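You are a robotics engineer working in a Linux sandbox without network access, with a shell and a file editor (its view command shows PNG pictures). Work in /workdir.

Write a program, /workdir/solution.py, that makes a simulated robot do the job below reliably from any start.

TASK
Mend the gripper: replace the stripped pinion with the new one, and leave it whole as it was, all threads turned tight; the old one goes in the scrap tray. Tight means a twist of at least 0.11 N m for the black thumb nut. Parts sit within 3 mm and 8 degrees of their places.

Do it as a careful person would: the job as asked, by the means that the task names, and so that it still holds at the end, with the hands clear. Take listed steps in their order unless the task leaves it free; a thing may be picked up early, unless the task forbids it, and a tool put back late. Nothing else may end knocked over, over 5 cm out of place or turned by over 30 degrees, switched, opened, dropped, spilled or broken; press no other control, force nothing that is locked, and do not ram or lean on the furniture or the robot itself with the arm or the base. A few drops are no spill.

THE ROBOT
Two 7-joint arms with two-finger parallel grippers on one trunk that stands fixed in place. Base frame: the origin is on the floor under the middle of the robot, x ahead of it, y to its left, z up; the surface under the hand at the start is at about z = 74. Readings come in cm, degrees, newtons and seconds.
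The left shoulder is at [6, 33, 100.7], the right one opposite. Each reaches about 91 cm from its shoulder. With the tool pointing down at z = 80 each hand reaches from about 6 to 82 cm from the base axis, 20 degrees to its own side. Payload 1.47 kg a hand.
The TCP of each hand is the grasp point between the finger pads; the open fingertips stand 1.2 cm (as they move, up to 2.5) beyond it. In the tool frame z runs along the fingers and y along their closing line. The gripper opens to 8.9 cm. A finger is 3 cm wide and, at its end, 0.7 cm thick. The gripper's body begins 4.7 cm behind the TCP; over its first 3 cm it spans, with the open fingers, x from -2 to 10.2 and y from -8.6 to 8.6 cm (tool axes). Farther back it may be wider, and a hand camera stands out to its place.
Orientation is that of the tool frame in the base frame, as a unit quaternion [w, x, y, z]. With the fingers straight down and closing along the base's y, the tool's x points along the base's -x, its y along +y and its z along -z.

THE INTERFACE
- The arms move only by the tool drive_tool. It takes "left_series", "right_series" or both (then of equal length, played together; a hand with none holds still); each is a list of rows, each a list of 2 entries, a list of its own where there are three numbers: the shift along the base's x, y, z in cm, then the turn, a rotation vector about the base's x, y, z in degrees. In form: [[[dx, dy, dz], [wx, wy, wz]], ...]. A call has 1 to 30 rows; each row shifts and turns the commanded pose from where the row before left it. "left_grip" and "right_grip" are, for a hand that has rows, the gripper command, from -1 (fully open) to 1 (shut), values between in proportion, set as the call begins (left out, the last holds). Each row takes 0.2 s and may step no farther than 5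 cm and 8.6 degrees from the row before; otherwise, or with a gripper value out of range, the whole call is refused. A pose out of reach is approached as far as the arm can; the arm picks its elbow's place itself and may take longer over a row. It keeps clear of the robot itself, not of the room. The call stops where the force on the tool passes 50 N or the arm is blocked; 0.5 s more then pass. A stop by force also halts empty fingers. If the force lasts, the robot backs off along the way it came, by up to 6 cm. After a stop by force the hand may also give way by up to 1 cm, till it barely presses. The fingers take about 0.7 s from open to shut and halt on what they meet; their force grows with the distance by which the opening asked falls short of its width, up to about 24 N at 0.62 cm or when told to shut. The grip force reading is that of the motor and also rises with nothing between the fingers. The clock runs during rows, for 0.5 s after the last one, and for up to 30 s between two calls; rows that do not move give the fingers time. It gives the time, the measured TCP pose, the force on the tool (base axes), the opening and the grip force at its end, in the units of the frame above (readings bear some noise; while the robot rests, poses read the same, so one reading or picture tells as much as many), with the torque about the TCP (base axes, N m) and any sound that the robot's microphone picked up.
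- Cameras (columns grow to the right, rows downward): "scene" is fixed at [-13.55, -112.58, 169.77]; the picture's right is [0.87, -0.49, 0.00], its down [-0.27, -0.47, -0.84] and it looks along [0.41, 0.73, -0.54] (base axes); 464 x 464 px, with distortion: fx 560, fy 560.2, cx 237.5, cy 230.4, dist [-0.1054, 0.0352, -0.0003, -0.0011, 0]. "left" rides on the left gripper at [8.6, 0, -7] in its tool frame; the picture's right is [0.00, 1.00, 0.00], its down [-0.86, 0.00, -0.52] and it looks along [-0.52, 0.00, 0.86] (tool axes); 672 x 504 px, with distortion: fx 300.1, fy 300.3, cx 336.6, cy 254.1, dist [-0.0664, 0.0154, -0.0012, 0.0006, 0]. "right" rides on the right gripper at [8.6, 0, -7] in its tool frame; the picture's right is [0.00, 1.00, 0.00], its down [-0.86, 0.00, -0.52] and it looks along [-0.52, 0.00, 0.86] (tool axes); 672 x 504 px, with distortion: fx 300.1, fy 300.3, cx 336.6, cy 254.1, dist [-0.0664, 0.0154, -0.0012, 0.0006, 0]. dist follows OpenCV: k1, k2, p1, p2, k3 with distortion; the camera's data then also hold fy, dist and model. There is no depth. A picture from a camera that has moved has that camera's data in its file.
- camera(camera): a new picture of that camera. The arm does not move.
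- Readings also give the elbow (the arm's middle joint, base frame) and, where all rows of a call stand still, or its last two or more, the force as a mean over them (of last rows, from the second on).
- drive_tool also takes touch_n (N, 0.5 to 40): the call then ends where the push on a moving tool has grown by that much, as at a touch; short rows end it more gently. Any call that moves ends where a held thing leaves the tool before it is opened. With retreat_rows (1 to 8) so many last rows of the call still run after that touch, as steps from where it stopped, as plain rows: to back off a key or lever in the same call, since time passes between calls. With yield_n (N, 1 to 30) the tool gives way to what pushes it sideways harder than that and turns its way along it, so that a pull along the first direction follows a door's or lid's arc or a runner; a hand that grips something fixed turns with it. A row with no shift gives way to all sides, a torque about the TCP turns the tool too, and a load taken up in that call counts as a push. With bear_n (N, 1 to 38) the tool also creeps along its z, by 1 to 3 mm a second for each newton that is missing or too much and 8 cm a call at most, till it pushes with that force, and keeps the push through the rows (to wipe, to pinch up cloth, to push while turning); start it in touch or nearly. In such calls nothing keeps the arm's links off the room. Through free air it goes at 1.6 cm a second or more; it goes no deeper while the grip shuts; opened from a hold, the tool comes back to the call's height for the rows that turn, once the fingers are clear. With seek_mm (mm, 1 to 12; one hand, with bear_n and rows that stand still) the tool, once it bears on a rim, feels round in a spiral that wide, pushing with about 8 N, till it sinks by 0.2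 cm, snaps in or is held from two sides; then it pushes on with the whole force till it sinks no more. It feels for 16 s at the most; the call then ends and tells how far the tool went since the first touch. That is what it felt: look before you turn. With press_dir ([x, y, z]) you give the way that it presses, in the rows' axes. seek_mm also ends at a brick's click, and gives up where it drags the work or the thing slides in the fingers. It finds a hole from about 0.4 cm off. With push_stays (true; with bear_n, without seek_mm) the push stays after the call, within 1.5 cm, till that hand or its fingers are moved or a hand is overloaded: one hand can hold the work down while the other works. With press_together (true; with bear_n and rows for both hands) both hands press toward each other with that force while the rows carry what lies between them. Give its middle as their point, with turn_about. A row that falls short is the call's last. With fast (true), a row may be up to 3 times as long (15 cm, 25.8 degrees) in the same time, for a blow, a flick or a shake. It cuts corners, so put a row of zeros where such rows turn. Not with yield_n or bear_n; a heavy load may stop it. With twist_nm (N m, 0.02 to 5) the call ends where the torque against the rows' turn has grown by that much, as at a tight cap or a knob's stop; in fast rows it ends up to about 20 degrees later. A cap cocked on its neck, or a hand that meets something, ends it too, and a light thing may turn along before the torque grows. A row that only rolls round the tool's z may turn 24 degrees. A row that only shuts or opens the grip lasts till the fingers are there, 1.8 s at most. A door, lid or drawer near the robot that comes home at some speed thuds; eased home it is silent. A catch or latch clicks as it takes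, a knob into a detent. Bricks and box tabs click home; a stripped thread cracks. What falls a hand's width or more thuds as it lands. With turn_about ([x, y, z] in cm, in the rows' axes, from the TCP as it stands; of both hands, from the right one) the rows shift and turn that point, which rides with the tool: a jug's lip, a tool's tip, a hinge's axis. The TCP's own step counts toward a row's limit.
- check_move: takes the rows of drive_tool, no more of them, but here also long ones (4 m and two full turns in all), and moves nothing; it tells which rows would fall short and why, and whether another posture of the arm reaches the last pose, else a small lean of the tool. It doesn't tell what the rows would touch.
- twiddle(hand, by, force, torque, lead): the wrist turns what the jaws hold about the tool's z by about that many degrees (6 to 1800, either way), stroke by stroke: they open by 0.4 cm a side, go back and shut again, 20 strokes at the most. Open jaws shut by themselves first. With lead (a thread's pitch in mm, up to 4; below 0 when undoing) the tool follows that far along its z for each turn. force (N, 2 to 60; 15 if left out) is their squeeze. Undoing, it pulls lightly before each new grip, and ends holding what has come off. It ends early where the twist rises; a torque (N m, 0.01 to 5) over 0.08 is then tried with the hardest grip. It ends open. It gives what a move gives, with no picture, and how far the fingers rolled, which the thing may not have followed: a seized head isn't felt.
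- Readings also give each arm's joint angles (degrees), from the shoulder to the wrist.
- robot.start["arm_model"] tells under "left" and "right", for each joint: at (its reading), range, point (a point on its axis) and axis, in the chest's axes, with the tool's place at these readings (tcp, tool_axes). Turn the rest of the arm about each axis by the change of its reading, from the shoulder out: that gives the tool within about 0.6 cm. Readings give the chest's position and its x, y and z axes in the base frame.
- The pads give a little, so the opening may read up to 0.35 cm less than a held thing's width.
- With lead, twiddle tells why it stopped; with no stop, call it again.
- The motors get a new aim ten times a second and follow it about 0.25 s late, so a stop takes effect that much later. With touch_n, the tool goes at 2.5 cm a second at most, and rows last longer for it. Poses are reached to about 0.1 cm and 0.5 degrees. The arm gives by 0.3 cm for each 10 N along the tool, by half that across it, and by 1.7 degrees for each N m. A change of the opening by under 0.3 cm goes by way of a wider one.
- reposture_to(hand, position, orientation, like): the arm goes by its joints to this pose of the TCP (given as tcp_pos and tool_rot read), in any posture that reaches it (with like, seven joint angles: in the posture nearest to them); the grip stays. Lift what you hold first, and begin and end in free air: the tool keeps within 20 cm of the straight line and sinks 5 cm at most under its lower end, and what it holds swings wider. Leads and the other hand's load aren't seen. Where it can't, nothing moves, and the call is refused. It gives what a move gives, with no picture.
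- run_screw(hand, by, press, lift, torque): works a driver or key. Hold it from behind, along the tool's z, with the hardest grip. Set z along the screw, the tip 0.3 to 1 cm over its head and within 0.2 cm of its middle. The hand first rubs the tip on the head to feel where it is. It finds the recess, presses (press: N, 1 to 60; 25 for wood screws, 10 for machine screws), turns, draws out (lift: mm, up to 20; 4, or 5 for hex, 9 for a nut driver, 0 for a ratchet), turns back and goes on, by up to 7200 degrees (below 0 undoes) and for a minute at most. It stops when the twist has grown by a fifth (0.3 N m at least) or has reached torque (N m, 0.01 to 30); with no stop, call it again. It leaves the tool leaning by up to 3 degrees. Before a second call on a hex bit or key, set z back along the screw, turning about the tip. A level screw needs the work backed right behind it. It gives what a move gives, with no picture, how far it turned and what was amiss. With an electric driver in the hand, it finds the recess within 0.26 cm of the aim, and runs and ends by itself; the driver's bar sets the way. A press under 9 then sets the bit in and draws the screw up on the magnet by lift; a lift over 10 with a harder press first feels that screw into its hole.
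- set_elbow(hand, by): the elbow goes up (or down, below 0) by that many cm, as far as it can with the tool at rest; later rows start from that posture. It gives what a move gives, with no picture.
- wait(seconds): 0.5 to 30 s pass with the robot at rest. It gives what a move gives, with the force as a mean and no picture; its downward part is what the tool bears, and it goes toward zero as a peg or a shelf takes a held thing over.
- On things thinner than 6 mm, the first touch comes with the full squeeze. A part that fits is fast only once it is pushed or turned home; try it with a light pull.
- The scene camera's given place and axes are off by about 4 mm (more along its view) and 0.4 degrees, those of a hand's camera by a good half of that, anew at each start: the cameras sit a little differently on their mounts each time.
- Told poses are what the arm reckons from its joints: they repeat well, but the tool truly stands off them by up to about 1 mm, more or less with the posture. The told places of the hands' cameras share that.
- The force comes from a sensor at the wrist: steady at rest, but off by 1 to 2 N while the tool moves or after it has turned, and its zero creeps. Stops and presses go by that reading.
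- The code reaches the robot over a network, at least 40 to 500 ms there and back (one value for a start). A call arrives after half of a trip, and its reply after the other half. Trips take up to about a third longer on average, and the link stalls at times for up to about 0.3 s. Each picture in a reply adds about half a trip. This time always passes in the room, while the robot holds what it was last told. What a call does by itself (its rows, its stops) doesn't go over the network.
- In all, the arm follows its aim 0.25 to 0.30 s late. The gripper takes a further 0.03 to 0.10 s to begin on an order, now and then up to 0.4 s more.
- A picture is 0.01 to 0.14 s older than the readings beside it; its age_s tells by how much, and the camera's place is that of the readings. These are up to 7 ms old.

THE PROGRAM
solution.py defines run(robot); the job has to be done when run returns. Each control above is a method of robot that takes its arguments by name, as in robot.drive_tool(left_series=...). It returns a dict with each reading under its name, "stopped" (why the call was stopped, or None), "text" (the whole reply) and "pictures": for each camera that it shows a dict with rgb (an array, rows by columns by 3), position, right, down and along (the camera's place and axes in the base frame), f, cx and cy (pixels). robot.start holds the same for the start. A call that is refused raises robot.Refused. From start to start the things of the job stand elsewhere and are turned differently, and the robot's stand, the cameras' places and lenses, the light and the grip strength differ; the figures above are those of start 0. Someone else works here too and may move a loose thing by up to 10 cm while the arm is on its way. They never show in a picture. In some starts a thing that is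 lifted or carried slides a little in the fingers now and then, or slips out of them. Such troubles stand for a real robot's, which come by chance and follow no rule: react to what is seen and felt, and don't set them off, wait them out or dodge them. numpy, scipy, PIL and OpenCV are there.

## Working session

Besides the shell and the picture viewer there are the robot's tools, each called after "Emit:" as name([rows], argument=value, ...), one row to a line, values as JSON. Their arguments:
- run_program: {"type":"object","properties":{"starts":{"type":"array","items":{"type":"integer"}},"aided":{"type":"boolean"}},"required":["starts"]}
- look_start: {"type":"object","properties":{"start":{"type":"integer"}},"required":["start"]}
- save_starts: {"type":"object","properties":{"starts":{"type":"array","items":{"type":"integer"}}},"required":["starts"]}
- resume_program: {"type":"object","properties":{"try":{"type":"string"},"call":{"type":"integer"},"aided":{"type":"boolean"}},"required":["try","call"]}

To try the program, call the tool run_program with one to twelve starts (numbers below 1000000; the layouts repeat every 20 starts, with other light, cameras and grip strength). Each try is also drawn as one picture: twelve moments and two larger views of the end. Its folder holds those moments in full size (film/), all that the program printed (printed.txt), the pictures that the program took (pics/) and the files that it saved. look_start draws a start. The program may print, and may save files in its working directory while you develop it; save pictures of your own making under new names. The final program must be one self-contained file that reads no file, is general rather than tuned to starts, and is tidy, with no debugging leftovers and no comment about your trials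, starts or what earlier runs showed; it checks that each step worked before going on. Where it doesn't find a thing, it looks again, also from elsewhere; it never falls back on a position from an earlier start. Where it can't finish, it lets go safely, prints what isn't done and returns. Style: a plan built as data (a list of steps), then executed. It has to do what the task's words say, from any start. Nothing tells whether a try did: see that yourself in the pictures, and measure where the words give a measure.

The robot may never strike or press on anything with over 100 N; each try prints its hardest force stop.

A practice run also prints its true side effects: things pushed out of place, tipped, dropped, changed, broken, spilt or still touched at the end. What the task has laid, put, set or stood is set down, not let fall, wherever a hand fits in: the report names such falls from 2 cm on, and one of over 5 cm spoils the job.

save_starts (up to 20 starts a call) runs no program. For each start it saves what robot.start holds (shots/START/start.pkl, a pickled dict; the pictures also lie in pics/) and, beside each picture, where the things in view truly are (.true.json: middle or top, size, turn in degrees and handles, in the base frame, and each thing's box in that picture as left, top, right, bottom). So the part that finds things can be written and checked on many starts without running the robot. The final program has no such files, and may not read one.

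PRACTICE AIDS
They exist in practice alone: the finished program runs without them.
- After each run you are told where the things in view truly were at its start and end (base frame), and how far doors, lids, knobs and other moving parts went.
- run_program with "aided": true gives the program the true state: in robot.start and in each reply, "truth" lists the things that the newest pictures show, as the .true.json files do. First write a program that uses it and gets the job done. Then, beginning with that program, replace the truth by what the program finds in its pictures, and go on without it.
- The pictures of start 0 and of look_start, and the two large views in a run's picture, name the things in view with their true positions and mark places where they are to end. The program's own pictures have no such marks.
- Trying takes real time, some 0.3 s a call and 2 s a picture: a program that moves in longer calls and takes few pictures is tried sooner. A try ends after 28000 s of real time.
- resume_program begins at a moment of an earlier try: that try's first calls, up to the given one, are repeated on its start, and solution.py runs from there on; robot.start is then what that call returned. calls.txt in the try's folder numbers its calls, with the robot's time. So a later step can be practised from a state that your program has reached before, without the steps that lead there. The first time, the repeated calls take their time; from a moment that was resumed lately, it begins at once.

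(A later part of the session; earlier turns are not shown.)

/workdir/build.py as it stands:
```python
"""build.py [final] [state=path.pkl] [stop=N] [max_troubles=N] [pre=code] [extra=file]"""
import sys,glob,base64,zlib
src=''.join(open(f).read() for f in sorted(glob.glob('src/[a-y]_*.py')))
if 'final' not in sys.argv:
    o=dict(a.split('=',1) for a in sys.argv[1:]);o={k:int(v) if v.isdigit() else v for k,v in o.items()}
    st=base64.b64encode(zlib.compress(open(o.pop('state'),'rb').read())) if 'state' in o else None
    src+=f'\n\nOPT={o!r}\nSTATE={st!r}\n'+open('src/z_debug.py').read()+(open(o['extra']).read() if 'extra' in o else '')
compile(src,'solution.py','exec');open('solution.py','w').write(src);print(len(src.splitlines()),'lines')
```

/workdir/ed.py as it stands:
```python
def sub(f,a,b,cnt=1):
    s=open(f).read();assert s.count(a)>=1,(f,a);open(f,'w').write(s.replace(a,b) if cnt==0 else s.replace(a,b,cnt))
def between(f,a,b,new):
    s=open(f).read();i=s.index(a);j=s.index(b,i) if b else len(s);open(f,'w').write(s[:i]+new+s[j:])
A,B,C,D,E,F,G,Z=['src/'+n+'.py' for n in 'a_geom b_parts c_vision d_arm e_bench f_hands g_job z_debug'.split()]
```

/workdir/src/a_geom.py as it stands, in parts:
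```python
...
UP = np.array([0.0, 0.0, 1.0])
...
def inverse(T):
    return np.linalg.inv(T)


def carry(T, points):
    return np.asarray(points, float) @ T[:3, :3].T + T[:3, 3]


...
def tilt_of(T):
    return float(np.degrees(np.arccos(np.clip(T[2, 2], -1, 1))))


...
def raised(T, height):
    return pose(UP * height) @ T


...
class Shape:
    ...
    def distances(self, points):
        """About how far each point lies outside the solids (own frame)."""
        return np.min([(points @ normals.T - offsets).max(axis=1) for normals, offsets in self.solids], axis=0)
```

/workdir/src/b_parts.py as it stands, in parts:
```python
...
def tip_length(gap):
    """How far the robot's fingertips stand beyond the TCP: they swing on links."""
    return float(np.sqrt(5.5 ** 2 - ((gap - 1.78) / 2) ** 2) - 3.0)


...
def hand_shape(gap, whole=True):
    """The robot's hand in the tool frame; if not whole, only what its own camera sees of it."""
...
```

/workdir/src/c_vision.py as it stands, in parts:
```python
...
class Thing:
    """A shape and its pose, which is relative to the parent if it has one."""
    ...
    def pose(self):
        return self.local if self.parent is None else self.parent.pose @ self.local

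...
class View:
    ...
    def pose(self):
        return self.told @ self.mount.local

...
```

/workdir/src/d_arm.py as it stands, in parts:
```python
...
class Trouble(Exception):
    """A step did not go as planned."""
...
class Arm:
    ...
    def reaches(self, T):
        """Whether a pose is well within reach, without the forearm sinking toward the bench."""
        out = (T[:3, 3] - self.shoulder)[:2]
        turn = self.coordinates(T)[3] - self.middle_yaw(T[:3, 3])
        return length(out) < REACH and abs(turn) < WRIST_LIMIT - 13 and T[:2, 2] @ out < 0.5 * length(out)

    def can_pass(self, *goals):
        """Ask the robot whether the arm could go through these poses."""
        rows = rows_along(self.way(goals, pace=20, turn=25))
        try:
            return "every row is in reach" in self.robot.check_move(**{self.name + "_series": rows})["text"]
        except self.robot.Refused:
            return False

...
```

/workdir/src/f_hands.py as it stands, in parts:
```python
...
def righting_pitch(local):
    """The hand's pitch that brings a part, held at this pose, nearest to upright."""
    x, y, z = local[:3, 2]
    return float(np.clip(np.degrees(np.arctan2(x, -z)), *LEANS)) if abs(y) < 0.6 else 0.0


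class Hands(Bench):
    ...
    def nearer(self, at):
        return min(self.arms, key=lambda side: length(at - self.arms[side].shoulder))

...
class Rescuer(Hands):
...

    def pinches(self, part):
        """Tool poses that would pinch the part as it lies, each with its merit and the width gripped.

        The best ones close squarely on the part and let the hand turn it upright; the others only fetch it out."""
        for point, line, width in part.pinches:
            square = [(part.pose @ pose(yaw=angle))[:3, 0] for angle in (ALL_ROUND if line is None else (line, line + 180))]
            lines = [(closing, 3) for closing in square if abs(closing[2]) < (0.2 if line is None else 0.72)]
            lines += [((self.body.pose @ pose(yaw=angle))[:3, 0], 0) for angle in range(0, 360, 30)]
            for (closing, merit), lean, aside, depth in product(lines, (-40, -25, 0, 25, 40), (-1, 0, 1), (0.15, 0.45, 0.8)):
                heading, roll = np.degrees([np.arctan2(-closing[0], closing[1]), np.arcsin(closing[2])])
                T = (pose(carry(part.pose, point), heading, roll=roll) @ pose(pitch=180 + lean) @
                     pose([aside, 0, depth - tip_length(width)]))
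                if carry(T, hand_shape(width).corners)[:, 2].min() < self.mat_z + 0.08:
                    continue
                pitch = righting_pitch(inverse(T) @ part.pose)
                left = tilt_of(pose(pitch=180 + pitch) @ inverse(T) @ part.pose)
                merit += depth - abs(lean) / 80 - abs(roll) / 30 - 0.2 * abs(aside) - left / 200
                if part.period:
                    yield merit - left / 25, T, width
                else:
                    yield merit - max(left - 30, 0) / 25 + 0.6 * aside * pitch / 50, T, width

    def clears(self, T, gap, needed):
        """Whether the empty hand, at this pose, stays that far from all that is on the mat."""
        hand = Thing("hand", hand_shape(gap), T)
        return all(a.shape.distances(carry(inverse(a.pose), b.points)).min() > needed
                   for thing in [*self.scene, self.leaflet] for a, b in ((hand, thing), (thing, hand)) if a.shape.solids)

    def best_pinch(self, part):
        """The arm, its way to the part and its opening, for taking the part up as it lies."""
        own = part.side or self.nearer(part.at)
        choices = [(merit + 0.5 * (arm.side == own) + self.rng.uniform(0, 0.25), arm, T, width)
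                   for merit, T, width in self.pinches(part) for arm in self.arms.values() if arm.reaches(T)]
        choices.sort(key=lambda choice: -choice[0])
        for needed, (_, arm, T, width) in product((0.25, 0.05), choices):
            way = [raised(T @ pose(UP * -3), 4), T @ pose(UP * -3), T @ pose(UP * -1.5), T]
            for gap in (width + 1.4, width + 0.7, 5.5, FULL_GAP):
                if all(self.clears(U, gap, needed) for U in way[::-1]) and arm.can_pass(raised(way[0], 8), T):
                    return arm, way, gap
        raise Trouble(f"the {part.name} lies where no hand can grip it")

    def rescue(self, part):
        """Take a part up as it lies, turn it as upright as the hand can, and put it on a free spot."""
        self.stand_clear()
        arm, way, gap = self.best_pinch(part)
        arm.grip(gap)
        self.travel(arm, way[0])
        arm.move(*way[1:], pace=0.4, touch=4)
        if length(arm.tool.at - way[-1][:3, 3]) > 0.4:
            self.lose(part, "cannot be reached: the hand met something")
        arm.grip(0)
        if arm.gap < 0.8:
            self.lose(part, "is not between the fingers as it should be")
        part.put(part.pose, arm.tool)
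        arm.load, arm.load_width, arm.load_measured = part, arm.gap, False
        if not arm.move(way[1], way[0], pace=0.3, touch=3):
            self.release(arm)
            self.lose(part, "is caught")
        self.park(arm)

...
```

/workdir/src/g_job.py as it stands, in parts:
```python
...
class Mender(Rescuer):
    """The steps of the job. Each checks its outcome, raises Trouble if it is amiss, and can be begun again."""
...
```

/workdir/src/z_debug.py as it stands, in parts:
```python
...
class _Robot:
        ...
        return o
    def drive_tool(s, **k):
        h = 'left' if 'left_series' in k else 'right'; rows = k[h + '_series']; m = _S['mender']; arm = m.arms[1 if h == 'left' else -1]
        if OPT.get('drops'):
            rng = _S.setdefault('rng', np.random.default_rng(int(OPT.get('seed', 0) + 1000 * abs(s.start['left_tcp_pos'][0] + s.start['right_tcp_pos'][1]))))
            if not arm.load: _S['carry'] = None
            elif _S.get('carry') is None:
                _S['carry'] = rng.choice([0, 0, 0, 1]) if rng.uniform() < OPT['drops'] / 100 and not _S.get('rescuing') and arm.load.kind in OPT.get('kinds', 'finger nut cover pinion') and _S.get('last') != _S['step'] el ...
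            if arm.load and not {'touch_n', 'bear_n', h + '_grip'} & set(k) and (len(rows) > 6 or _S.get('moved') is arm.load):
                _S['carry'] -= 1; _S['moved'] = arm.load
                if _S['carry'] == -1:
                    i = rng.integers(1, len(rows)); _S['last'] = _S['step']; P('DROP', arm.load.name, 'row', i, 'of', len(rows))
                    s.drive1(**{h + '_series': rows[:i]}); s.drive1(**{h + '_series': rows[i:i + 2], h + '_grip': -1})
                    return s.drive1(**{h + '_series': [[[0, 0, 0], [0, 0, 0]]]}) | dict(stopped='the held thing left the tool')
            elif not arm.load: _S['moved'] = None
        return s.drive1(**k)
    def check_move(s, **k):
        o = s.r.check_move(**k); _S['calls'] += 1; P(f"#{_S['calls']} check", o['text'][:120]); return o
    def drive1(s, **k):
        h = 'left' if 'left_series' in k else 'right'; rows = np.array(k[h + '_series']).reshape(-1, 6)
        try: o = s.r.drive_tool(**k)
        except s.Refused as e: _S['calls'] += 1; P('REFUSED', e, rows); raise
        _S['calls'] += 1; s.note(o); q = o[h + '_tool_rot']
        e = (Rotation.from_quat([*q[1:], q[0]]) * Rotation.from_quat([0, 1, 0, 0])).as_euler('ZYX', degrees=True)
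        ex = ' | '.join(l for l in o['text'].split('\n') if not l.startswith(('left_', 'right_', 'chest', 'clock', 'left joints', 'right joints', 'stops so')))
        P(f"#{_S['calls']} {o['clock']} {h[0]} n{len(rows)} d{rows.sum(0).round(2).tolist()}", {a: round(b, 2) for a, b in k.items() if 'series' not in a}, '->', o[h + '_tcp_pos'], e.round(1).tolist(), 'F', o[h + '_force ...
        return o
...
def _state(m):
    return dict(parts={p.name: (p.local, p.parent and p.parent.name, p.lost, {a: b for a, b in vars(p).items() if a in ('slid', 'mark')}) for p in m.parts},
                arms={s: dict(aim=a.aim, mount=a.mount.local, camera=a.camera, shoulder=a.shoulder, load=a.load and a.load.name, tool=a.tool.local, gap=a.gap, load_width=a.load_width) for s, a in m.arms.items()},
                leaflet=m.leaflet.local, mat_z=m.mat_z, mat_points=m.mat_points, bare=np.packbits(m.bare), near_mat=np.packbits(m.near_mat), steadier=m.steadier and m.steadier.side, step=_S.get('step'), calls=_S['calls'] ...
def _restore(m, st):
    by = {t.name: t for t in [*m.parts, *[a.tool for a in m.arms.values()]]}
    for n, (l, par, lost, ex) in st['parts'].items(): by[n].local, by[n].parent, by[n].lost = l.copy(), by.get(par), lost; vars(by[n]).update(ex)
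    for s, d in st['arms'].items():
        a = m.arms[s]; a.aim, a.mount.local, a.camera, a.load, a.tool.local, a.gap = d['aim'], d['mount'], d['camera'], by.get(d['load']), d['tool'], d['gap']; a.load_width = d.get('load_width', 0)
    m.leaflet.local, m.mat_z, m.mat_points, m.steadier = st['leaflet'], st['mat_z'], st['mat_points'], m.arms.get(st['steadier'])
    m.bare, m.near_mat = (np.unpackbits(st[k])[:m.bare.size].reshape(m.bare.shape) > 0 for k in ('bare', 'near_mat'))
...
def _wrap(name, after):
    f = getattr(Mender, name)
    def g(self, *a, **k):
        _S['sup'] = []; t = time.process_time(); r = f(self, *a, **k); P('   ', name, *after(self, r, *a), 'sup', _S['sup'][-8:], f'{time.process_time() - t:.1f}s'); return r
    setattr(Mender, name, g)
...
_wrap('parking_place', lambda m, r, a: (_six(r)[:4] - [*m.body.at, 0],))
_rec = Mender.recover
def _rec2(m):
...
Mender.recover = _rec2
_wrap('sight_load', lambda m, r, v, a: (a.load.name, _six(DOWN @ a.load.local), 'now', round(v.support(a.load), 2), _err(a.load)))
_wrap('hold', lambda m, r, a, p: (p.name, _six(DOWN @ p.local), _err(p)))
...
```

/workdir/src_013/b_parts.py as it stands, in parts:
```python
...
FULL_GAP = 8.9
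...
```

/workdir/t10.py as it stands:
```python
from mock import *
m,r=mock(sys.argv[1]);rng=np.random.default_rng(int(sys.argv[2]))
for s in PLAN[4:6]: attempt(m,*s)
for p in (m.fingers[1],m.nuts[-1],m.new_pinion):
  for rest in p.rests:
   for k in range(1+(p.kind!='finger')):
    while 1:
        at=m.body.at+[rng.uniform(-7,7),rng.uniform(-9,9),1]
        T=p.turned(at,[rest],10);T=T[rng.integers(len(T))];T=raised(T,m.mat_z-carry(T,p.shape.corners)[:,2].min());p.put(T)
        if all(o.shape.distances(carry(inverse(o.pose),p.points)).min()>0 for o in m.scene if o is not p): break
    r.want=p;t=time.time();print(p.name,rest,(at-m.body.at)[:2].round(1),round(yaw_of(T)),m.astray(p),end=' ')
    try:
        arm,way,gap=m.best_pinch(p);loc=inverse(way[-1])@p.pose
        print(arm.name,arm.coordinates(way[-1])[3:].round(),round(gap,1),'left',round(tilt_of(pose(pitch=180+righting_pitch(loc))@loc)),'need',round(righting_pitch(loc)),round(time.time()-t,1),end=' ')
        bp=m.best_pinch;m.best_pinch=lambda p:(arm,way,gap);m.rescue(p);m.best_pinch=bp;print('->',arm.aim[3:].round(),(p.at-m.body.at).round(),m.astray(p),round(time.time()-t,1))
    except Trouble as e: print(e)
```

```bash
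cd /workdir && cat > /tmp/e.py <<'EOF'
from ed import *
between(F,'    def pinches(self, part):','    def rescue(self, part):','''    def pinches(self, part):
        """Tool poses that would pinch the part as it lies, each with its merit and the width between the pads.

        The best ones close squarely on the part and let the hand turn it upright; the others only fetch it out."""
        for point, line, width in part.pinches:
            angles, steepest = (ALL_ROUND, 0.2) if line is None else ((line, line + 180), 0.72)
            square = [(part.pose @ pose(yaw=angle))[:3, 0] for angle in angles]
            lines = [(closing, 5) for closing in square if abs(closing[2]) < steepest]
            lines += [((self.body.pose @ pose(yaw=angle))[:3, 0], 0) for angle in range(0, 360, 30)]
            stances = product((-40, -25, 0, 25, 40), (-1, 0, 1), (0.15, 0.45, 0.8))
            for (closing, merit), (lean, aside, depth) in product(lines, stances):
                heading, roll = np.degrees([np.arctan2(-closing[0], closing[1]), np.arcsin(closing[2])])
                T = (pose(carry(part.pose, point), heading, roll=roll) @ pose(pitch=180 + lean) @
                     pose([aside, 0, depth - tip_length(width)]))
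                held = inverse(T) @ part.pose
                x, y, z = carry(held, part.shape.points).T
                between = y[(np.abs(x) < 1.6) & (z < tip_length(width) + 0.1)]
                if not len(between) or carry(T, hand_shape(width).corners)[:, 2].min() < self.mat_z + 0.08:
                    continue
                span, pitch = max(2 * np.abs(between).max(), width), righting_pitch(held)
                left = tilt_of(pose(pitch=180 + pitch) @ held)
                merit += depth - abs(lean) / 80 - abs(roll) / 30 - 0.2 * abs(aside) - left / 200 - (span - width)
                merit -= left / 25 if part.period else max(left - 30, 0) / 25 - 0.6 * aside * pitch / 50
                if span < FULL_GAP - 1.4:
                    yield merit, T, round(span, 1)

    def clears(self, T, gap, needed, without=None):
        """Whether the empty hand, at this pose, stays that far from the things on the mat."""
        hand = Thing("hand", hand_shape(gap), T)
        things = [thing for thing in [*self.scene, self.leaflet] if thing is not without]
        return all(a.shape.distances(carry(inverse(a.pose), b.points)).min() > needed
                   for thing in things for a, b in ((hand, thing), (thing, hand)) if a.shape.solids)

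    def best_pinch(self, part):
        """The arm, its way to the part and its opening, for taking the part up as it lies."""
        own = part.side or self.nearer(part.at)
        choices = [(merit + 0.5 * (arm.side == own) + self.rng.uniform(0, 0.25), arm, T, span)
                   for merit, T, span in self.pinches(part) for arm in self.arms.values() if arm.reaches(T)]
        choices.sort(key=lambda choice: -choice[0])
        for needed, (_, arm, T, span), spare in product((0.25, 0.05), choices, (1.4, 0.7)):
            way = [raised(T @ pose(UP * -3), 4), T @ pose(UP * -3), T @ pose(UP * -1.5), T]
            if (self.clears(T, span, 0, part) and all(self.clears(U, span + spare, needed) for U in way[::-1])
                    and arm.can_pass(raised(way[0], 8), T)):
                return arm, way, span + spare
        raise Trouble(f"the {part.name} lies where no hand can grip it")

''')
between(Z,'    def drive_tool(s, **k):','    def check_move','')
sub(Z,'def drive1(s, **k)','def drive_tool(s, **k)')
between(Z,'_rec = Mender.recover',"_wrap('sight_load'",'')
sub(Z,"load_width=a.load_width)","load_width=a.load_width, load_measured=a.load_measured)")
sub(Z,"a.load_width = d.get('load_width', 0)","a.load_width = d.get('load_width', 0); a.load_measured = d.get('load_measured', True)")
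EOF
PYTHONPATH=. python3 /tmp/e.py && python3 build.py max_troubles=10 && timeout 550 python3 t10.py 013_start4 1 2>&1 | tail -20
```

```text
1785 lines
left finger (0, 0) [0.2 8.1] -170 True left [280.  -0.   0.] 3.2 left 0 need 0 0.5 -> [282.   0.  -0.] [-11.   8.   0.] False 0.6
left finger (0, 90) [6.7 8.3] -10 True left [80. -0.  0.] 3.2 left 34 need 56 0.2 -> [281.   0.   0.] [-12.   8.   0.] False 0.4
left finger (0, -90) [-4.8  8.5] -90 True left [180.  25.   0.] 3.2 left 59 need 56 0.4 -> [11.  0. -0.] [-12.   8.   0.] False 0.5
left finger (0, -100) [ 5.8 -8.3] 70 True right [-20.  -0.  -0.] 3.2 left 44 need 56 0.2 -> [-240.   -0.    0.] [-13.   9.   0.] False 0.4
left finger (-90, 0) [-0.6 -7.9] 9 True left [270.   0.   0.] 3.2 left 90 need 0 1.0 -> [12.  0.  0.] [-11.   8.   0.] False 1.2
left finger (110, 0) [-3.4  6.1] -150 True left [210.  25.   0.] 3.2 left 79 need 56 0.6 -> [282.   0.  -0.] [-11.   8.   0.] False 0.8
right nut (0, 0) [ 3.5 -6.3] 0 True right [-210.   -0.    0.] 2.9 left 0 need 0 0.3 -> [-3.  0.  0.] [ -6. -13.   0.] False 0.5
right nut (0, 0) [4.5 3.3] 0 True the right nut lies where no hand can grip it
right nut (90, 0) [ 4.  -5.6] 9 True right [-30.  -0.   0.] 3.4 left 90 need 0 0.4 -> [ 3.  0. -0.] [-13. -14.   0.] False 0.6
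right nut (90, 0) [-4.3 -7.5] 53 True right [-80.  40.   0.] 2.9 left 74 need 56 0.3 -> [ 8.  0. -0.] [-17. -14.   0.] False 0.7
new pinion (0, 0) [5.  6.5] 0 False left [210.  -0.   0.] 2.9 left 0 need 0 0.8 -> [14.  0. -0.] [-16.  13.   0.] False 1.1
new pinion (0, 0) [ 5.3 -0.5] 0 True left [14. 25.  0.] 2.9 left 0 need 25 4.2 -> [14.  0. -0.] [-16.  13.   0.] False 4.5
new pinion (115, 0) [-3.2 -8.9] -60 True right [-60.   0.   0.] 4.5 left 59 need 56 0.4 -> [-20.   0.  -0.] [-11. -29.   0.] False 1.9
new pinion (115, 0) [4.3 8.3] -130 True left [230. -25.   0.] 4.5 left 34 need 56 0.3 -> [44.  0.  0.] [ 5. 24.  0.] False 2.3
new pinion (180, 0) [-4.9 -0.3] 180 True left [ -0. -25.   0.] 4.5 left 99 need 56 1.2 -> [53.  0.  0.] [-11.  29.   0.] False 2.9
new pinion (180, 0) [ 5.5 -1.4] 180 True left [14. 25. -0.] 4.5 left 110 need -45 3.9 -> [25.  0. -0.] [-11.  15.   0.] False 4.2
```

Emit:
run_program(starts=[1,3,5,6,8,12,14,15,16,17,18,19], aided=true)

```text
start 1: the program ran to its end; ended at 1224 s after 558 calls; force stops 0; side effects: none; picture: runs/015_start1/film.png
truly, at the start (base frame, cm): new pinion middle [42.2, 17.2, 76.0], turned 171.0 degrees; grey gear cover middle [48.0, 3.0, 80.6], turned -90.0 degrees; orange gripper finger middle [47.3, -0.4, 83.7], turned -90.0 degrees; black thumb nut middle [50.3, -1.8, 80.8], turned -90.0 degrees; orange gripper finger middle [48.7, 6.4, 83.7], turned 90.0 degrees; black thumb nut middle [45.7, 7.8, 80.8], turned -90.0 degrees; stripped pinion middle [48.0, 2.9, 80.2], turned -90.0 degrees; scrap tray top [46.5, -19.5, 75.2], turned -90.0 degrees; scrap tray middle [46.5, -19.5, 75.9], turned -90.0 degrees; teal gripper body middle [48.0, 3.0, 77.8], turned -90.0 degrees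; grey work mat middle [44.5, 3.0, 74.9], turned -90.0 degrees
truly, at the end (base frame, cm): new pinion middle [47.6, 3.2, 80.2], turned 160.0 degrees; grey gear cover middle [47.6, 3.2, 80.6], turned -92.0 degrees; white toothed rack middle [45.7, 2.1, 80.2], turned -92.0 degrees; white toothed rack middle [49.5, 4.3, 80.2], turned 88.0 degrees; orange gripper finger middle [46.7, 0.0, 83.7], turned -92.0 degrees; black thumb nut middle [49.7, -1.7, 80.8], turned -94.0 degrees; orange gripper finger middle [48.5, 6.4, 83.7], turned 88.0 degrees; black thumb nut middle [45.4, 8.0, 80.8], turned -55.0 degrees; stripped pinion middle [46.6, -19.5, 76.4], turned -100.0 degrees; scrap tray top [46.6, -19.5, 75.2], turned -90.0 degrees; scrap tray middle [46.6, -19.5, 75.9], turned -90.0 degrees; teal gripper body middle [47.6, 3.2, 77.8], turned -92.0 degrees
The left nut is tightened to 0.17 N m.
The right nut is tightened to 0.16 N m.
The gripper is mended and the stripped pinion is in the scrap tray.

start 3: the program ran to its end; ended at 1430 s after 703 calls; force stops 0; side effects: none; picture: runs/015_start3/film.png
truly, at the start (base frame, cm): new pinion middle [49.4, 15.0, 76.0], turned 60.0 degrees; grey gear cover middle [48.0, 3.0, 80.6], turned -90.0 degrees; white toothed rack middle [46.2, 1.7, 80.2], turned -90.0 degrees; white toothed rack middle [49.8, 4.3, 80.2], turned 90.0 degrees; orange gripper finger middle [47.3, -0.4, 83.7], turned -90.0 degrees; black thumb nut middle [50.3, -1.8, 80.8], turned -90.0 degrees; orange gripper finger middle [48.7, 6.4, 83.7], turned 90.0 degrees; black thumb nut middle [45.7, 7.8, 80.8], turned -90.0 degrees; stripped pinion middle [48.0, 2.9, 80.2], turned -90.0 degrees; scrap tray top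 [46.5, -19.5, 75.2], turned -90.0 degrees; teal gripper body middle [48.0, 3.0, 77.8], turned -90.0 degrees; scrap tray middle [46.5, -19.5, 75.9], turned -90.0 degrees; grey work mat middle [44.5, 3.0, 74.9], turned -90.0 degrees; gripper leaflet middle [74.7, 4.6, 87.3], turned -94.0 degrees
truly, at the end (base frame, cm): new pinion middle [48.2, 3.3, 80.2], turned 65.0 degrees; grey gear cover middle [48.3, 3.4, 80.6], turned -91.0 degrees; white toothed rack middle [46.4, 2.0, 80.2], turned -91.0 degrees; white toothed rack middle [50.1, 4.6, 80.2], turned 89.0 degrees; orange gripper finger middle [47.5, -0.1, 83.7], turned -92.0 degrees; black thumb nut middle [50.5, -1.5, 80.8], turned -114.0 degrees; orange gripper finger middle [49.1, 6.7, 83.7], turned 88.0 degrees; black thumb nut middle [46.0, 8.2, 80.8], turned -116.0 degrees; stripped pinion middle [46.5, -19.2, 76.4], turned -97.0 degrees; scrap tray top [46.6, -19.5, 75.2], turned -90.0 degrees; scrap tray middle [46.6, -19.5, 75.9], turned -90.0 degrees; teal gripper body middle [48.2, 3.3, 77.8], turned -91.0 degrees
While trying to calibrate the left camera: the pictures of the gripper do not agree
The left nut is tightened to 0.16 N m.
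The right nut is tightened to 0.18 N m.
While trying to press on the right finger: the right finger is not where it was
The gripper is mended and the stripped pinion is in the scrap tray.

start 5: the program ran to its end; ended at 1150 s after 626 calls; force stops 0; side effects: none; picture: runs/015_start5/film.png
truly, at the start (base frame, cm): new pinion middle [57.3, 17.5, 76.0], turned 34.0 degrees; grey gear cover middle [58.0, 8.0, 80.6], turned -90.0 degrees; white toothed rack middle [56.2, 6.7, 80.2], turned -90.0 degrees; orange gripper finger middle [57.3, 4.6, 83.7], turned -90.0 degrees; black thumb nut middle [60.3, 3.2, 80.8], turned -90.0 degrees; orange gripper finger middle [58.7, 11.4, 83.7], turned 90.0 degrees; black thumb nut middle [55.7, 12.8, 80.8], turned -90.0 degrees; stripped pinion middle [58.0, 7.9, 80.2], turned -90.0 degrees; scrap tray top [56.5, -14.5, 75.2], turned -90.0 degrees; scrap tray middle [56.5, -14.5, 75.9], turned -90.0 degrees; teal gripper body middle [58.0, 8.0, 77.8], turned -90.0 degrees; grey work mat middle [54.5, 8.0, 74.9], turned -90.0 degrees; gripper leaflet middle [86.6, 15.1, 87.3], turned -84.0 degrees
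truly, at the end (base frame, cm): new pinion middle [58.1, 7.9, 80.2], turned 10.0 degrees; grey gear cover middle [58.1, 7.9, 80.6], turned -91.0 degrees; white toothed rack middle [56.2, 6.6, 80.2], turned -91.0 degrees; white toothed rack middle [60.0, 9.1, 80.2], turned 89.0 degrees; orange gripper finger middle [57.3, 4.5, 83.7], turned -91.0 degrees; black thumb nut middle [60.3, 3.0, 80.8], turned -137.0 degrees; orange gripper finger middle [59.0, 11.2, 83.7], turned 88.0 degrees; black thumb nut middle [55.9, 12.7, 80.8], turned -95.0 degrees; stripped pinion middle [56.4, -14.3, 76.4], turned -100.0 degrees; scrap tray top [56.5, -14.4, 75.2], turned -90.0 degrees; scrap tray middle [56.5, -14.4, 75.9], turned -90.0 degrees
The left nut is tightened to 0.17 N m.
The right nut is tightened to 0.18 N m.
The gripper is mended and the stripped pinion is in the scrap tray.

start 6: the program ran to its end; ended at 1194 s after 566 calls; force stops 0; side effects: none; picture: runs/015_start6/film.png
truly, at the start (base frame, cm): new pinion middle [55.7, 6.1, 76.0], turned 82.0 degrees; grey gear cover middle [48.0, 8.0, 80.6], turned -90.0 degrees; white toothed rack middle [46.2, 6.7, 80.2], turned -90.0 degrees; white toothed rack middle [49.8, 9.3, 80.2], turned 90.0 degrees; orange gripper finger middle [47.3, 4.6, 83.7], turned -90.0 degrees; black thumb nut middle [50.3, 3.2, 80.8], turned -90.0 degrees; orange gripper finger middle [48.7, 11.4, 83.7], turned 90.0 degrees; black thumb nut middle [45.7, 12.8, 80.8], turned -90.0 degrees; stripped pinion middle [48.0, 7.9, 80.2], turned -90.0 degrees; scrap tray top [50.7, -4.3, 75.2], turned -178.0 degrees; scrap tray middle [50.7, -4.3, 75.9], turned -178.0 degrees; teal gripper body middle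 [48.0, 8.0, 77.8], turned -90.0 degrees; grey work mat middle [44.5, 8.0, 74.9], turned -90.0 degrees
truly, at the end (base frame, cm): new pinion middle [48.5, 7.8, 80.2], turned -36.0 degrees; grey gear cover middle [48.5, 7.8, 80.6], turned 88.0 degrees; white toothed rack middle [46.6, 6.5, 80.2], turned -91.0 degrees; white toothed rack middle [50.4, 9.1, 80.2], turned 88.0 degrees; orange gripper finger middle [47.7, 4.3, 83.7], turned -93.0 degrees; black thumb nut middle [50.7, 2.9, 80.8], turned -61.0 degrees; orange gripper finger middle [49.3, 11.2, 83.7], turned 89.0 degrees; black thumb nut middle [46.3, 12.6, 80.8], turned -73.0 degrees; stripped pinion middle [50.6, -4.1, 76.4], turned -94.0 degrees; scrap tray top [50.7, -4.3, 75.2], turned -178.0 degrees; teal gripper body middle [48.5, 7.7, 77.8], turned -91.0 degrees; grey work mat middle [44.5, 8.0, 74.9], turned -90.0 degrees
The left nut is tightened to 0.15 N m.
The right nut is tightened to 0.19 N m.
The gripper is mended and the stripped pinion is in the scrap tray.

start 8: the program ran to its end; ended at 999 s after 541 calls; force stops 0; side effects: none; picture: runs/015_start8/film.png
truly, at the start (base frame, cm): new pinion middle [49.2, 17.8, 76.0], turned 174.0 degrees; grey gear cover middle [48.0, 8.0, 80.6], turned -90.0 degrees; white toothed rack middle [46.1, 6.7, 80.2], turned -90.0 degrees; orange gripper finger middle [47.3, 4.6, 83.7], turned -90.0 degrees; black thumb nut middle [50.3, 3.2, 80.8], turned -90.0 degrees; orange gripper finger middle [48.7, 11.4, 83.7], turned 90.0 degrees; black thumb nut middle [45.7, 12.8, 80.8], turned -90.0 degrees; stripped pinion middle [48.0, 7.9, 80.2], turned -90.0 degrees; scrap tray top [46.5, -14.5, 75.2], turned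 -90.0 degrees; scrap tray middle [46.5, -14.5, 75.9], turned -90.0 degrees; teal gripper body middle [48.0, 8.0, 77.8], turned -90.0 degrees; grey work mat middle [44.5, 8.0, 74.9], turned -90.0 degrees; gripper leaflet middle [77.5, 6.1, 87.3], turned -87.0 degrees
truly, at the end (base frame, cm): new pinion middle [48.1, 7.9, 80.2], turned 166.0 degrees; grey gear cover middle [48.1, 7.9, 80.6], turned -91.0 degrees; white toothed rack middle [46.2, 6.6, 80.2], turned -91.0 degrees; white toothed rack middle [50.0, 9.3, 80.2], turned 89.0 degrees; orange gripper finger middle [47.3, 4.5, 83.7], turned -91.0 degrees; black thumb nut middle [50.4, 3.1, 80.8], turned -97.0 degrees; orange gripper finger middle [49.0, 11.4, 83.7], turned 89.0 degrees; black thumb nut middle [45.9, 12.8, 80.8], turned -51.0 degrees; stripped pinion middle [46.3, -14.5, 76.4], turned -98.0 degrees; scrap tray top [46.5, -14.5, 75.2], turned -90.0 degrees; scrap tray middle [46.5, -14.5, 75.9], turned -90.0 degrees; teal gripper body middle [48.1, 7.9, 77.8], turned -91.0 degrees; grey work mat middle [44.5, 8.0, 74.9], turned -90.0 degrees
The left nut is tightened to 0.18 N m.
The right nut is tightened to 0.19 N m.
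The gripper is mended and the stripped pinion is in the scrap tray.

start 12: the program ran to its end; ended at 1377 s after 611 calls; force stops 0; side effects: none; picture: runs/015_start12/film.png
truly, at the start (base frame, cm): new pinion middle [48.3, 29.1, 76.0], turned -52.0 degrees; grey gear cover middle [48.0, 3.0, 80.6], turned -90.0 degrees; orange gripper finger middle [47.3, -0.4, 83.7], turned -90.0 degrees; black thumb nut middle [50.3, -1.8, 80.8], turned -90.0 degrees; orange gripper finger middle [48.7, 6.4, 83.7], turned 90.0 degrees; black thumb nut middle [45.7, 7.8, 80.8], turned -90.0 degrees; stripped pinion middle [48.0, 2.9, 80.2], turned -90.0 degrees; scrap tray top [36.2, 13.0, 75.2], turned -173.0 degrees; teal gripper body middle [48.0, 3.0, 77.8], turned -90.0 degrees; scrap tray middle [36.2, 13.0, 75.9], turned -173.0 degrees; grey work mat middle [44.5, 3.0, 74.9], turned -90.0 degrees
truly, at the end (base frame, cm): new pinion middle [47.7, 2.9, 80.2], turned -63.0 degrees; grey gear cover middle [47.7, 2.9, 80.6], turned -90.0 degrees; white toothed rack middle [45.8, 1.5, 80.2], turned -89.0 degrees; white toothed rack middle [49.5, 4.2, 80.2], turned 90.0 degrees; orange gripper finger middle [46.9, -0.6, 83.7], turned -90.0 degrees; black thumb nut middle [50.1, -1.9, 80.8], turned -102.0 degrees; orange gripper finger middle [48.4, 6.3, 83.7], turned 90.0 degrees; black thumb nut middle [45.3, 7.6, 80.8], turned -100.0 degrees; stripped pinion middle [36.1, 12.8, 76.4], turned -102.0 degrees; scrap tray top [36.2, 13.0, 75.2], turned -173.0 degrees; scrap tray middle [36.2, 13.0, 75.9], turned -173.0 degrees; teal gripper body middle [47.7, 2.9, 77.8], turned -89.0 degrees
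The left nut is tightened to 0.15 N m.
The right nut is tightened to 0.16 N m.
The gripper is mended and the stripped pinion is in the scrap tray.

start 14: the program ran to its end; ended at 1216 s after 607 calls; force stops 0; side effects: none; picture: runs/015_start14/film.png
truly, at the start (base frame, cm): new pinion middle [47.1, 34.1, 76.0], turned 76.0 degrees; grey gear cover middle [43.0, 13.0, 80.6], turned -90.0 degrees; white toothed rack middle [41.1, 11.7, 80.2], turned -90.0 degrees; white toothed rack middle [44.8, 14.3, 80.2], turned 90.0 degrees; orange gripper finger middle [42.3, 9.6, 83.7], turned -90.0 degrees; black thumb nut middle [45.3, 8.2, 80.8], turned -90.0 degrees; orange gripper finger middle [43.7, 16.4, 83.7], turned 90.0 degrees; black thumb nut middle [40.7, 17.8, 80.8], turned -90.0 degrees; stripped pinion middle [43.0, 12.9, 80.2], turned -90.0 degrees; scrap tray top [41.5, -9.5, 75.2], turned -90.0 degrees; scrap tray middle [41.5, -9.5, 75.9], turned -90.0 degrees; teal gripper body middle [43.0, 13.0, 77.8], turned -90.0 degrees; gripper leaflet middle [76.5, 5.3, 87.3], turned -76.0 degrees; grey work mat middle [39.5, 13.0, 74.9], turned -90.0 degrees
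truly, at the end (base frame, cm): new pinion middle [42.7, 12.9, 80.2], turned 65.0 degrees; grey gear cover middle [42.7, 12.9, 80.6], turned -90.0 degrees; white toothed rack middle [40.9, 11.5, 80.2], turned -90.0 degrees; orange gripper finger middle [42.0, 9.4, 83.7], turned -91.0 degrees; black thumb nut middle [45.1, 8.1, 80.8], turned -59.0 degrees; orange gripper finger middle [43.5, 16.2, 83.7], turned 90.0 degrees; black thumb nut middle [40.4, 17.7, 80.8], turned -161.0 degrees; stripped pinion middle [41.3, -9.3, 76.4], turned -95.0 degrees; scrap tray top [41.5, -9.5, 75.2], turned -90.0 degrees; scrap tray middle [41.5, -9.5, 75.9], turned -90.0 degrees; teal gripper body middle [42.8, 12.9, 77.8], turned -90.0 degrees; grey work mat middle [39.5, 13.0, 74.9], turned -90.0 degrees
The left nut is tightened to 0.18 N m.
The right nut is tightened to 0.16 N m.
The gripper is mended and the stripped pinion is in the scrap tray.

start 15: the program ran to its end; ended at 1406 s after 743 calls; force stops 0; side effects: none; picture: runs/015_start15/film.png
truly, at the start (base frame, cm): new pinion middle [48.5, 19.7, 76.0], turned -106.0 degrees; grey gear cover middle [43.0, -2.0, 80.6], turned -90.0 degrees; white toothed rack middle [41.2, -3.3, 80.2], turned -90.0 degrees; white toothed rack middle [44.8, -0.7, 80.2], turned 90.0 degrees; orange gripper finger middle [42.3, -5.4, 83.7], turned -90.0 degrees; black thumb nut middle [45.3, -6.8, 80.8], turned -90.0 degrees; orange gripper finger middle [43.7, 1.4, 83.7], turned 90.0 degrees; black thumb nut middle [40.7, 2.8, 80.8], turned -90.0 degrees; stripped pinion middle [43.0, -2.1, 80.2], turned -90.0 degrees; scrap tray top [41.5, -24.5, 75.2], turned -90.0 degrees; teal gripper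 body middle [43.0, -2.0, 77.8], turned -90.0 degrees; scrap tray middle [41.5, -24.5, 75.9], turned -90.0 degrees; grey work mat middle [39.5, -2.0, 74.9], turned -90.0 degrees; gripper leaflet middle [71.7, -7.7, 87.3], turned -81.0 degrees
truly, at the end (base frame, cm): new pinion middle [43.1, -2.2, 80.2], turned -122.0 degrees; grey gear cover middle [43.1, -2.1, 80.6], turned -92.0 degrees; white toothed rack middle [41.2, -3.4, 80.2], turned -92.0 degrees; white toothed rack middle [45.0, -1.0, 80.2], turned 88.0 degrees; orange gripper finger middle [42.3, -5.5, 83.7], turned -93.0 degrees; black thumb nut middle [45.3, -7.0, 80.8], turned -159.0 degrees; orange gripper finger middle [44.0, 1.1, 83.7], turned 88.0 degrees; black thumb nut middle [41.0, 2.7, 80.8], turned 1.0 degrees; stripped pinion middle [41.4, -24.4, 76.4], turned -97.0 degrees; scrap tray top [41.6, -24.5, 75.2], turned -90.0 degrees; scrap tray middle [41.6, -24.5, 75.9], turned -90.0 degrees; teal gripper body middle [43.1, -2.2, 77.8], turned -92.0 degrees
The left nut is tightened to 0.14 N m.
The right nut is tightened to 0.18 N m.
The gripper is mended and the stripped pinion is in the scrap tray.

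start 16: the program ran to its end; ended at 1885 s after 828 calls; force stops 0; side effects: none; picture: runs/015_start16/film.png
truly, at the start (base frame, cm): new pinion middle [65.9, -1.8, 76.0], turned 82.0 degrees; grey gear cover middle [58.0, 3.0, 80.6], turned -90.0 degrees; orange gripper finger middle [57.3, -0.4, 83.7], turned -90.0 degrees; black thumb nut middle [60.3, -1.8, 80.8], turned -90.0 degrees; orange gripper finger middle [58.7, 6.4, 83.7], turned 90.0 degrees; black thumb nut middle [55.7, 7.8, 80.8], turned -90.0 degrees; stripped pinion middle [58.0, 2.9, 80.2], turned -90.0 degrees; scrap tray top [56.5, -19.5, 75.2], turned -90.0 degrees; teal gripper body middle [58.0, 3.0, 77.8], turned -90.0 degrees; grey work mat middle [54.5, 3.0, 74.9], turned -90.0 degrees; scrap tray middle [56.5, -19.5, 75.9], turned -90.0 degrees
truly, at the end (base frame, cm): new pinion middle [58.6, 2.8, 80.2], turned -138.0 degrees; grey gear cover middle [48.7, 31.4, 75.5], turned 3.0 degrees; white toothed rack middle [56.6, 1.5, 80.2], turned -90.0 degrees; white toothed rack middle [60.5, 4.2, 80.2], turned 90.0 degrees; orange gripper finger middle [46.4, -4.7, 78.2], turned -90.0 degrees; black thumb nut middle [47.4, -11.9, 75.4], turned -46.0 degrees; orange gripper finger middle [47.4, 9.8, 78.2], turned 0.0 degrees; stripped pinion middle [56.5, -19.4, 76.4], turned -101.0 degrees; scrap tray top [56.5, -19.5, 75.2], turned -90.0 degrees; scrap tray middle [56.5, -19.5, 75.9], turned -90.0 degrees
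While trying to fit the cover: the cover is not between the fingers as it should be
While trying to fit the cover: the cover cannot be found
While trying to fit the cover: the cover cannot be found
While trying to fit the cover: the cover cannot be found
While trying to fit the cover: the cover cannot be found
While trying to fit the cover: the cover cannot be found
While trying to fit the cover: the cover cannot be found
While trying to fit the cover: the cover cannot be found
Not done: fit the cover; fit and tighten the left nut; fit and tighten the right nut; press on the right finger; press on the left finger; inspect the gripper; take the hands away.

start 17: the program ran to its end; ended at 1517 s after 720 calls; force stops 0; side effects: none; picture: runs/015_start17/film.png
truly, at the start (base frame, cm): new pinion middle [32.0, -7.1, 76.0], turned 117.0 degrees; grey gear cover middle [43.0, -7.0, 80.6], turned -90.0 degrees; white toothed rack middle [41.2, -8.3, 80.2], turned -90.0 degrees; white toothed rack middle [44.9, -5.7, 80.2], turned 90.0 degrees; orange gripper finger middle [42.3, -10.4, 83.7], turned -90.0 degrees; black thumb nut middle [45.3, -11.8, 80.8], turned -90.0 degrees; orange gripper finger middle [43.7, -3.6, 83.7], turned 90.0 degrees; black thumb nut middle [40.7, -2.2, 80.8], turned -90.0 degrees; stripped pinion middle [43.0, -7.1, 80.2], turned -90.0 degrees; scrap tray top [41.5, -29.5, 75.2], turned -90.0 degrees; teal gripper body middle [43.0, -7.0, 77.8], turned -90.0 degrees; scrap tray middle [41.5, -29.5, 75.9], turned -90.0 degrees; grey work mat middle [39.5, -7.0, 74.9], turned -90.0 degrees; gripper leaflet middle [74.1, -16.1, 87.3], turned -97.0 degrees
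truly, at the end (base frame, cm): new pinion middle [43.0, -7.3, 80.2], turned 139.0 degrees; grey gear cover middle [43.1, -7.4, 80.6], turned 88.0 degrees; white toothed rack middle [41.1, -8.6, 80.2], turned -92.0 degrees; white toothed rack middle [45.0, -6.1, 80.2], turned 88.0 degrees; orange gripper finger middle [42.2, -10.7, 83.7], turned -93.0 degrees; black thumb nut middle [45.2, -12.2, 80.8], turned -89.0 degrees; orange gripper finger middle [44.0, -4.0, 83.7], turned 88.0 degrees; black thumb nut middle [40.9, -2.5, 80.8], turned -106.0 degrees; stripped pinion middle [41.3, -29.3, 76.4], turned -116.0 degrees; scrap tray top [41.6, -29.5, 75.2], turned -90.0 degrees; scrap tray middle [41.6, -29.5, 75.9], turned -90.0 degrees; teal gripper body middle [43.0, -7.3, 77.8], turned -92.0 degrees; grey work mat middle [39.6, -7.0, 74.9], turned -90.0 degrees
While trying to calibrate the left camera: the pictures of the gripper do not agree
While trying to pull off the right finger: the right finger has slipped from the hand
The left nut is tightened to 0.16 N m.
The right nut is tightened to 0.14 N m.
The gripper is mended and the stripped pinion is in the scrap tray.

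start 18: the program ran to its end; ended at 1158 s after 542 calls; force stops 0; side effects: none; picture: runs/015_start18/film.png
truly, at the start (base frame, cm): new pinion middle [67.1, 0.3, 76.0], turned -56.0 degrees; grey gear cover middle [58.0, 3.0, 80.6], turned -90.0 degrees; white toothed rack middle [56.2, 1.7, 80.2], turned -90.0 degrees; orange gripper finger middle [57.3, -0.4, 83.7], turned -90.0 degrees; black thumb nut middle [60.3, -1.8, 80.8], turned -90.0 degrees; orange gripper finger middle [58.7, 6.4, 83.7], turned 90.0 degrees; black thumb nut middle [55.7, 7.8, 80.8], turned -90.0 degrees; stripped pinion middle [58.0, 2.9, 80.2], turned -90.0 degrees; scrap tray top [56.5, -19.5, 75.2], turned -90.0 degrees; teal gripper body middle [58.0, 3.0, 77.8], turned -90.0 degrees; grey work mat middle [54.5, 3.0, 74.9], turned -90.0 degrees; scrap tray middle [56.5, -19.5, 75.9], turned -90.0 degrees
truly, at the end (base frame, cm): new pinion middle [58.4, 3.0, 80.2], turned -61.0 degrees; grey gear cover middle [58.4, 3.1, 80.6], turned -90.0 degrees; white toothed rack middle [56.6, 1.6, 80.2], turned -90.0 degrees; white toothed rack middle [60.3, 4.4, 80.2], turned 90.0 degrees; orange gripper finger middle [57.7, -0.5, 83.7], turned -90.0 degrees; black thumb nut middle [60.8, -1.8, 80.8], turned -41.0 degrees; orange gripper finger middle [59.1, 6.5, 83.7], turned 90.0 degrees; black thumb nut middle [56.1, 7.8, 80.8], turned -98.0 degrees; stripped pinion middle [56.4, -19.5, 76.4], turned -112.0 degrees; scrap tray top [56.5, -19.5, 75.2], turned -90.0 degrees; scrap tray middle [56.5, -19.5, 75.9], turned -90.0 degrees
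The left nut is tightened to 0.16 N m.
The right nut is tightened to 0.17 N m.
The gripper is mended and the stripped pinion is in the scrap tray.

start 19: the program ran to its end; ended at 1350 s after 732 calls; force stops 0; side effects: none; picture: runs/015_start19/film.png
truly, at the start (base frame, cm): new pinion middle [46.2, 31.6, 76.0], turned -123.0 degrees; grey gear cover middle [43.0, 8.0, 80.6], turned -90.0 degrees; white toothed rack middle [41.2, 6.7, 80.2], turned -90.0 degrees; orange gripper finger middle [42.3, 4.6, 83.7], turned -90.0 degrees; black thumb nut middle [45.3, 3.2, 80.8], turned -90.0 degrees; orange gripper finger middle [43.7, 11.4, 83.7], turned 90.0 degrees; black thumb nut middle [40.7, 12.8, 80.8], turned -90.0 degrees; stripped pinion middle [43.0, 7.9, 80.2], turned -90.0 degrees; scrap tray top [41.5, -14.5, 75.2], turned -90.0 degrees; scrap tray middle [41.5, -14.5, 75.9], turned -90.0 degrees; teal gripper body middle [43.0, 8.0, 77.8], turned -90.0 degrees; grey work mat middle [39.5, 8.0, 74.9], turned -90.0 degrees
truly, at the end (base frame, cm): new pinion middle [42.9, 7.8, 80.2], turned -145.0 degrees; grey gear cover middle [43.0, 7.8, 80.6], turned -94.0 degrees; white toothed rack middle [41.0, 6.6, 80.2], turned -93.0 degrees; white toothed rack middle [44.9, 9.1, 80.2], turned 87.0 degrees; orange gripper finger middle [42.0, 4.5, 83.7], turned -95.0 degrees; black thumb nut middle [45.0, 2.9, 80.8], turned -159.0 degrees; orange gripper finger middle [43.9, 11.2, 83.7], turned 87.0 degrees; black thumb nut middle [40.9, 12.7, 80.8], turned -86.0 degrees; stripped pinion middle [41.4, -14.3, 76.4], turned -97.0 degrees; scrap tray top [41.6, -14.5, 75.2], turned -90.0 degrees; scrap tray middle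 [41.6, -14.5, 75.9], turned -90.0 degrees; teal gripper body middle [43.0, 7.8, 77.8], turned -93.0 degrees; grey work mat middle [39.6, 8.0, 74.9], turned -90.0 degrees
The left nut is tightened to 0.17 N m.
The right nut is tightened to 0.16 N m.
The gripper is mended and the stripped pinion is in the scrap tray.
```

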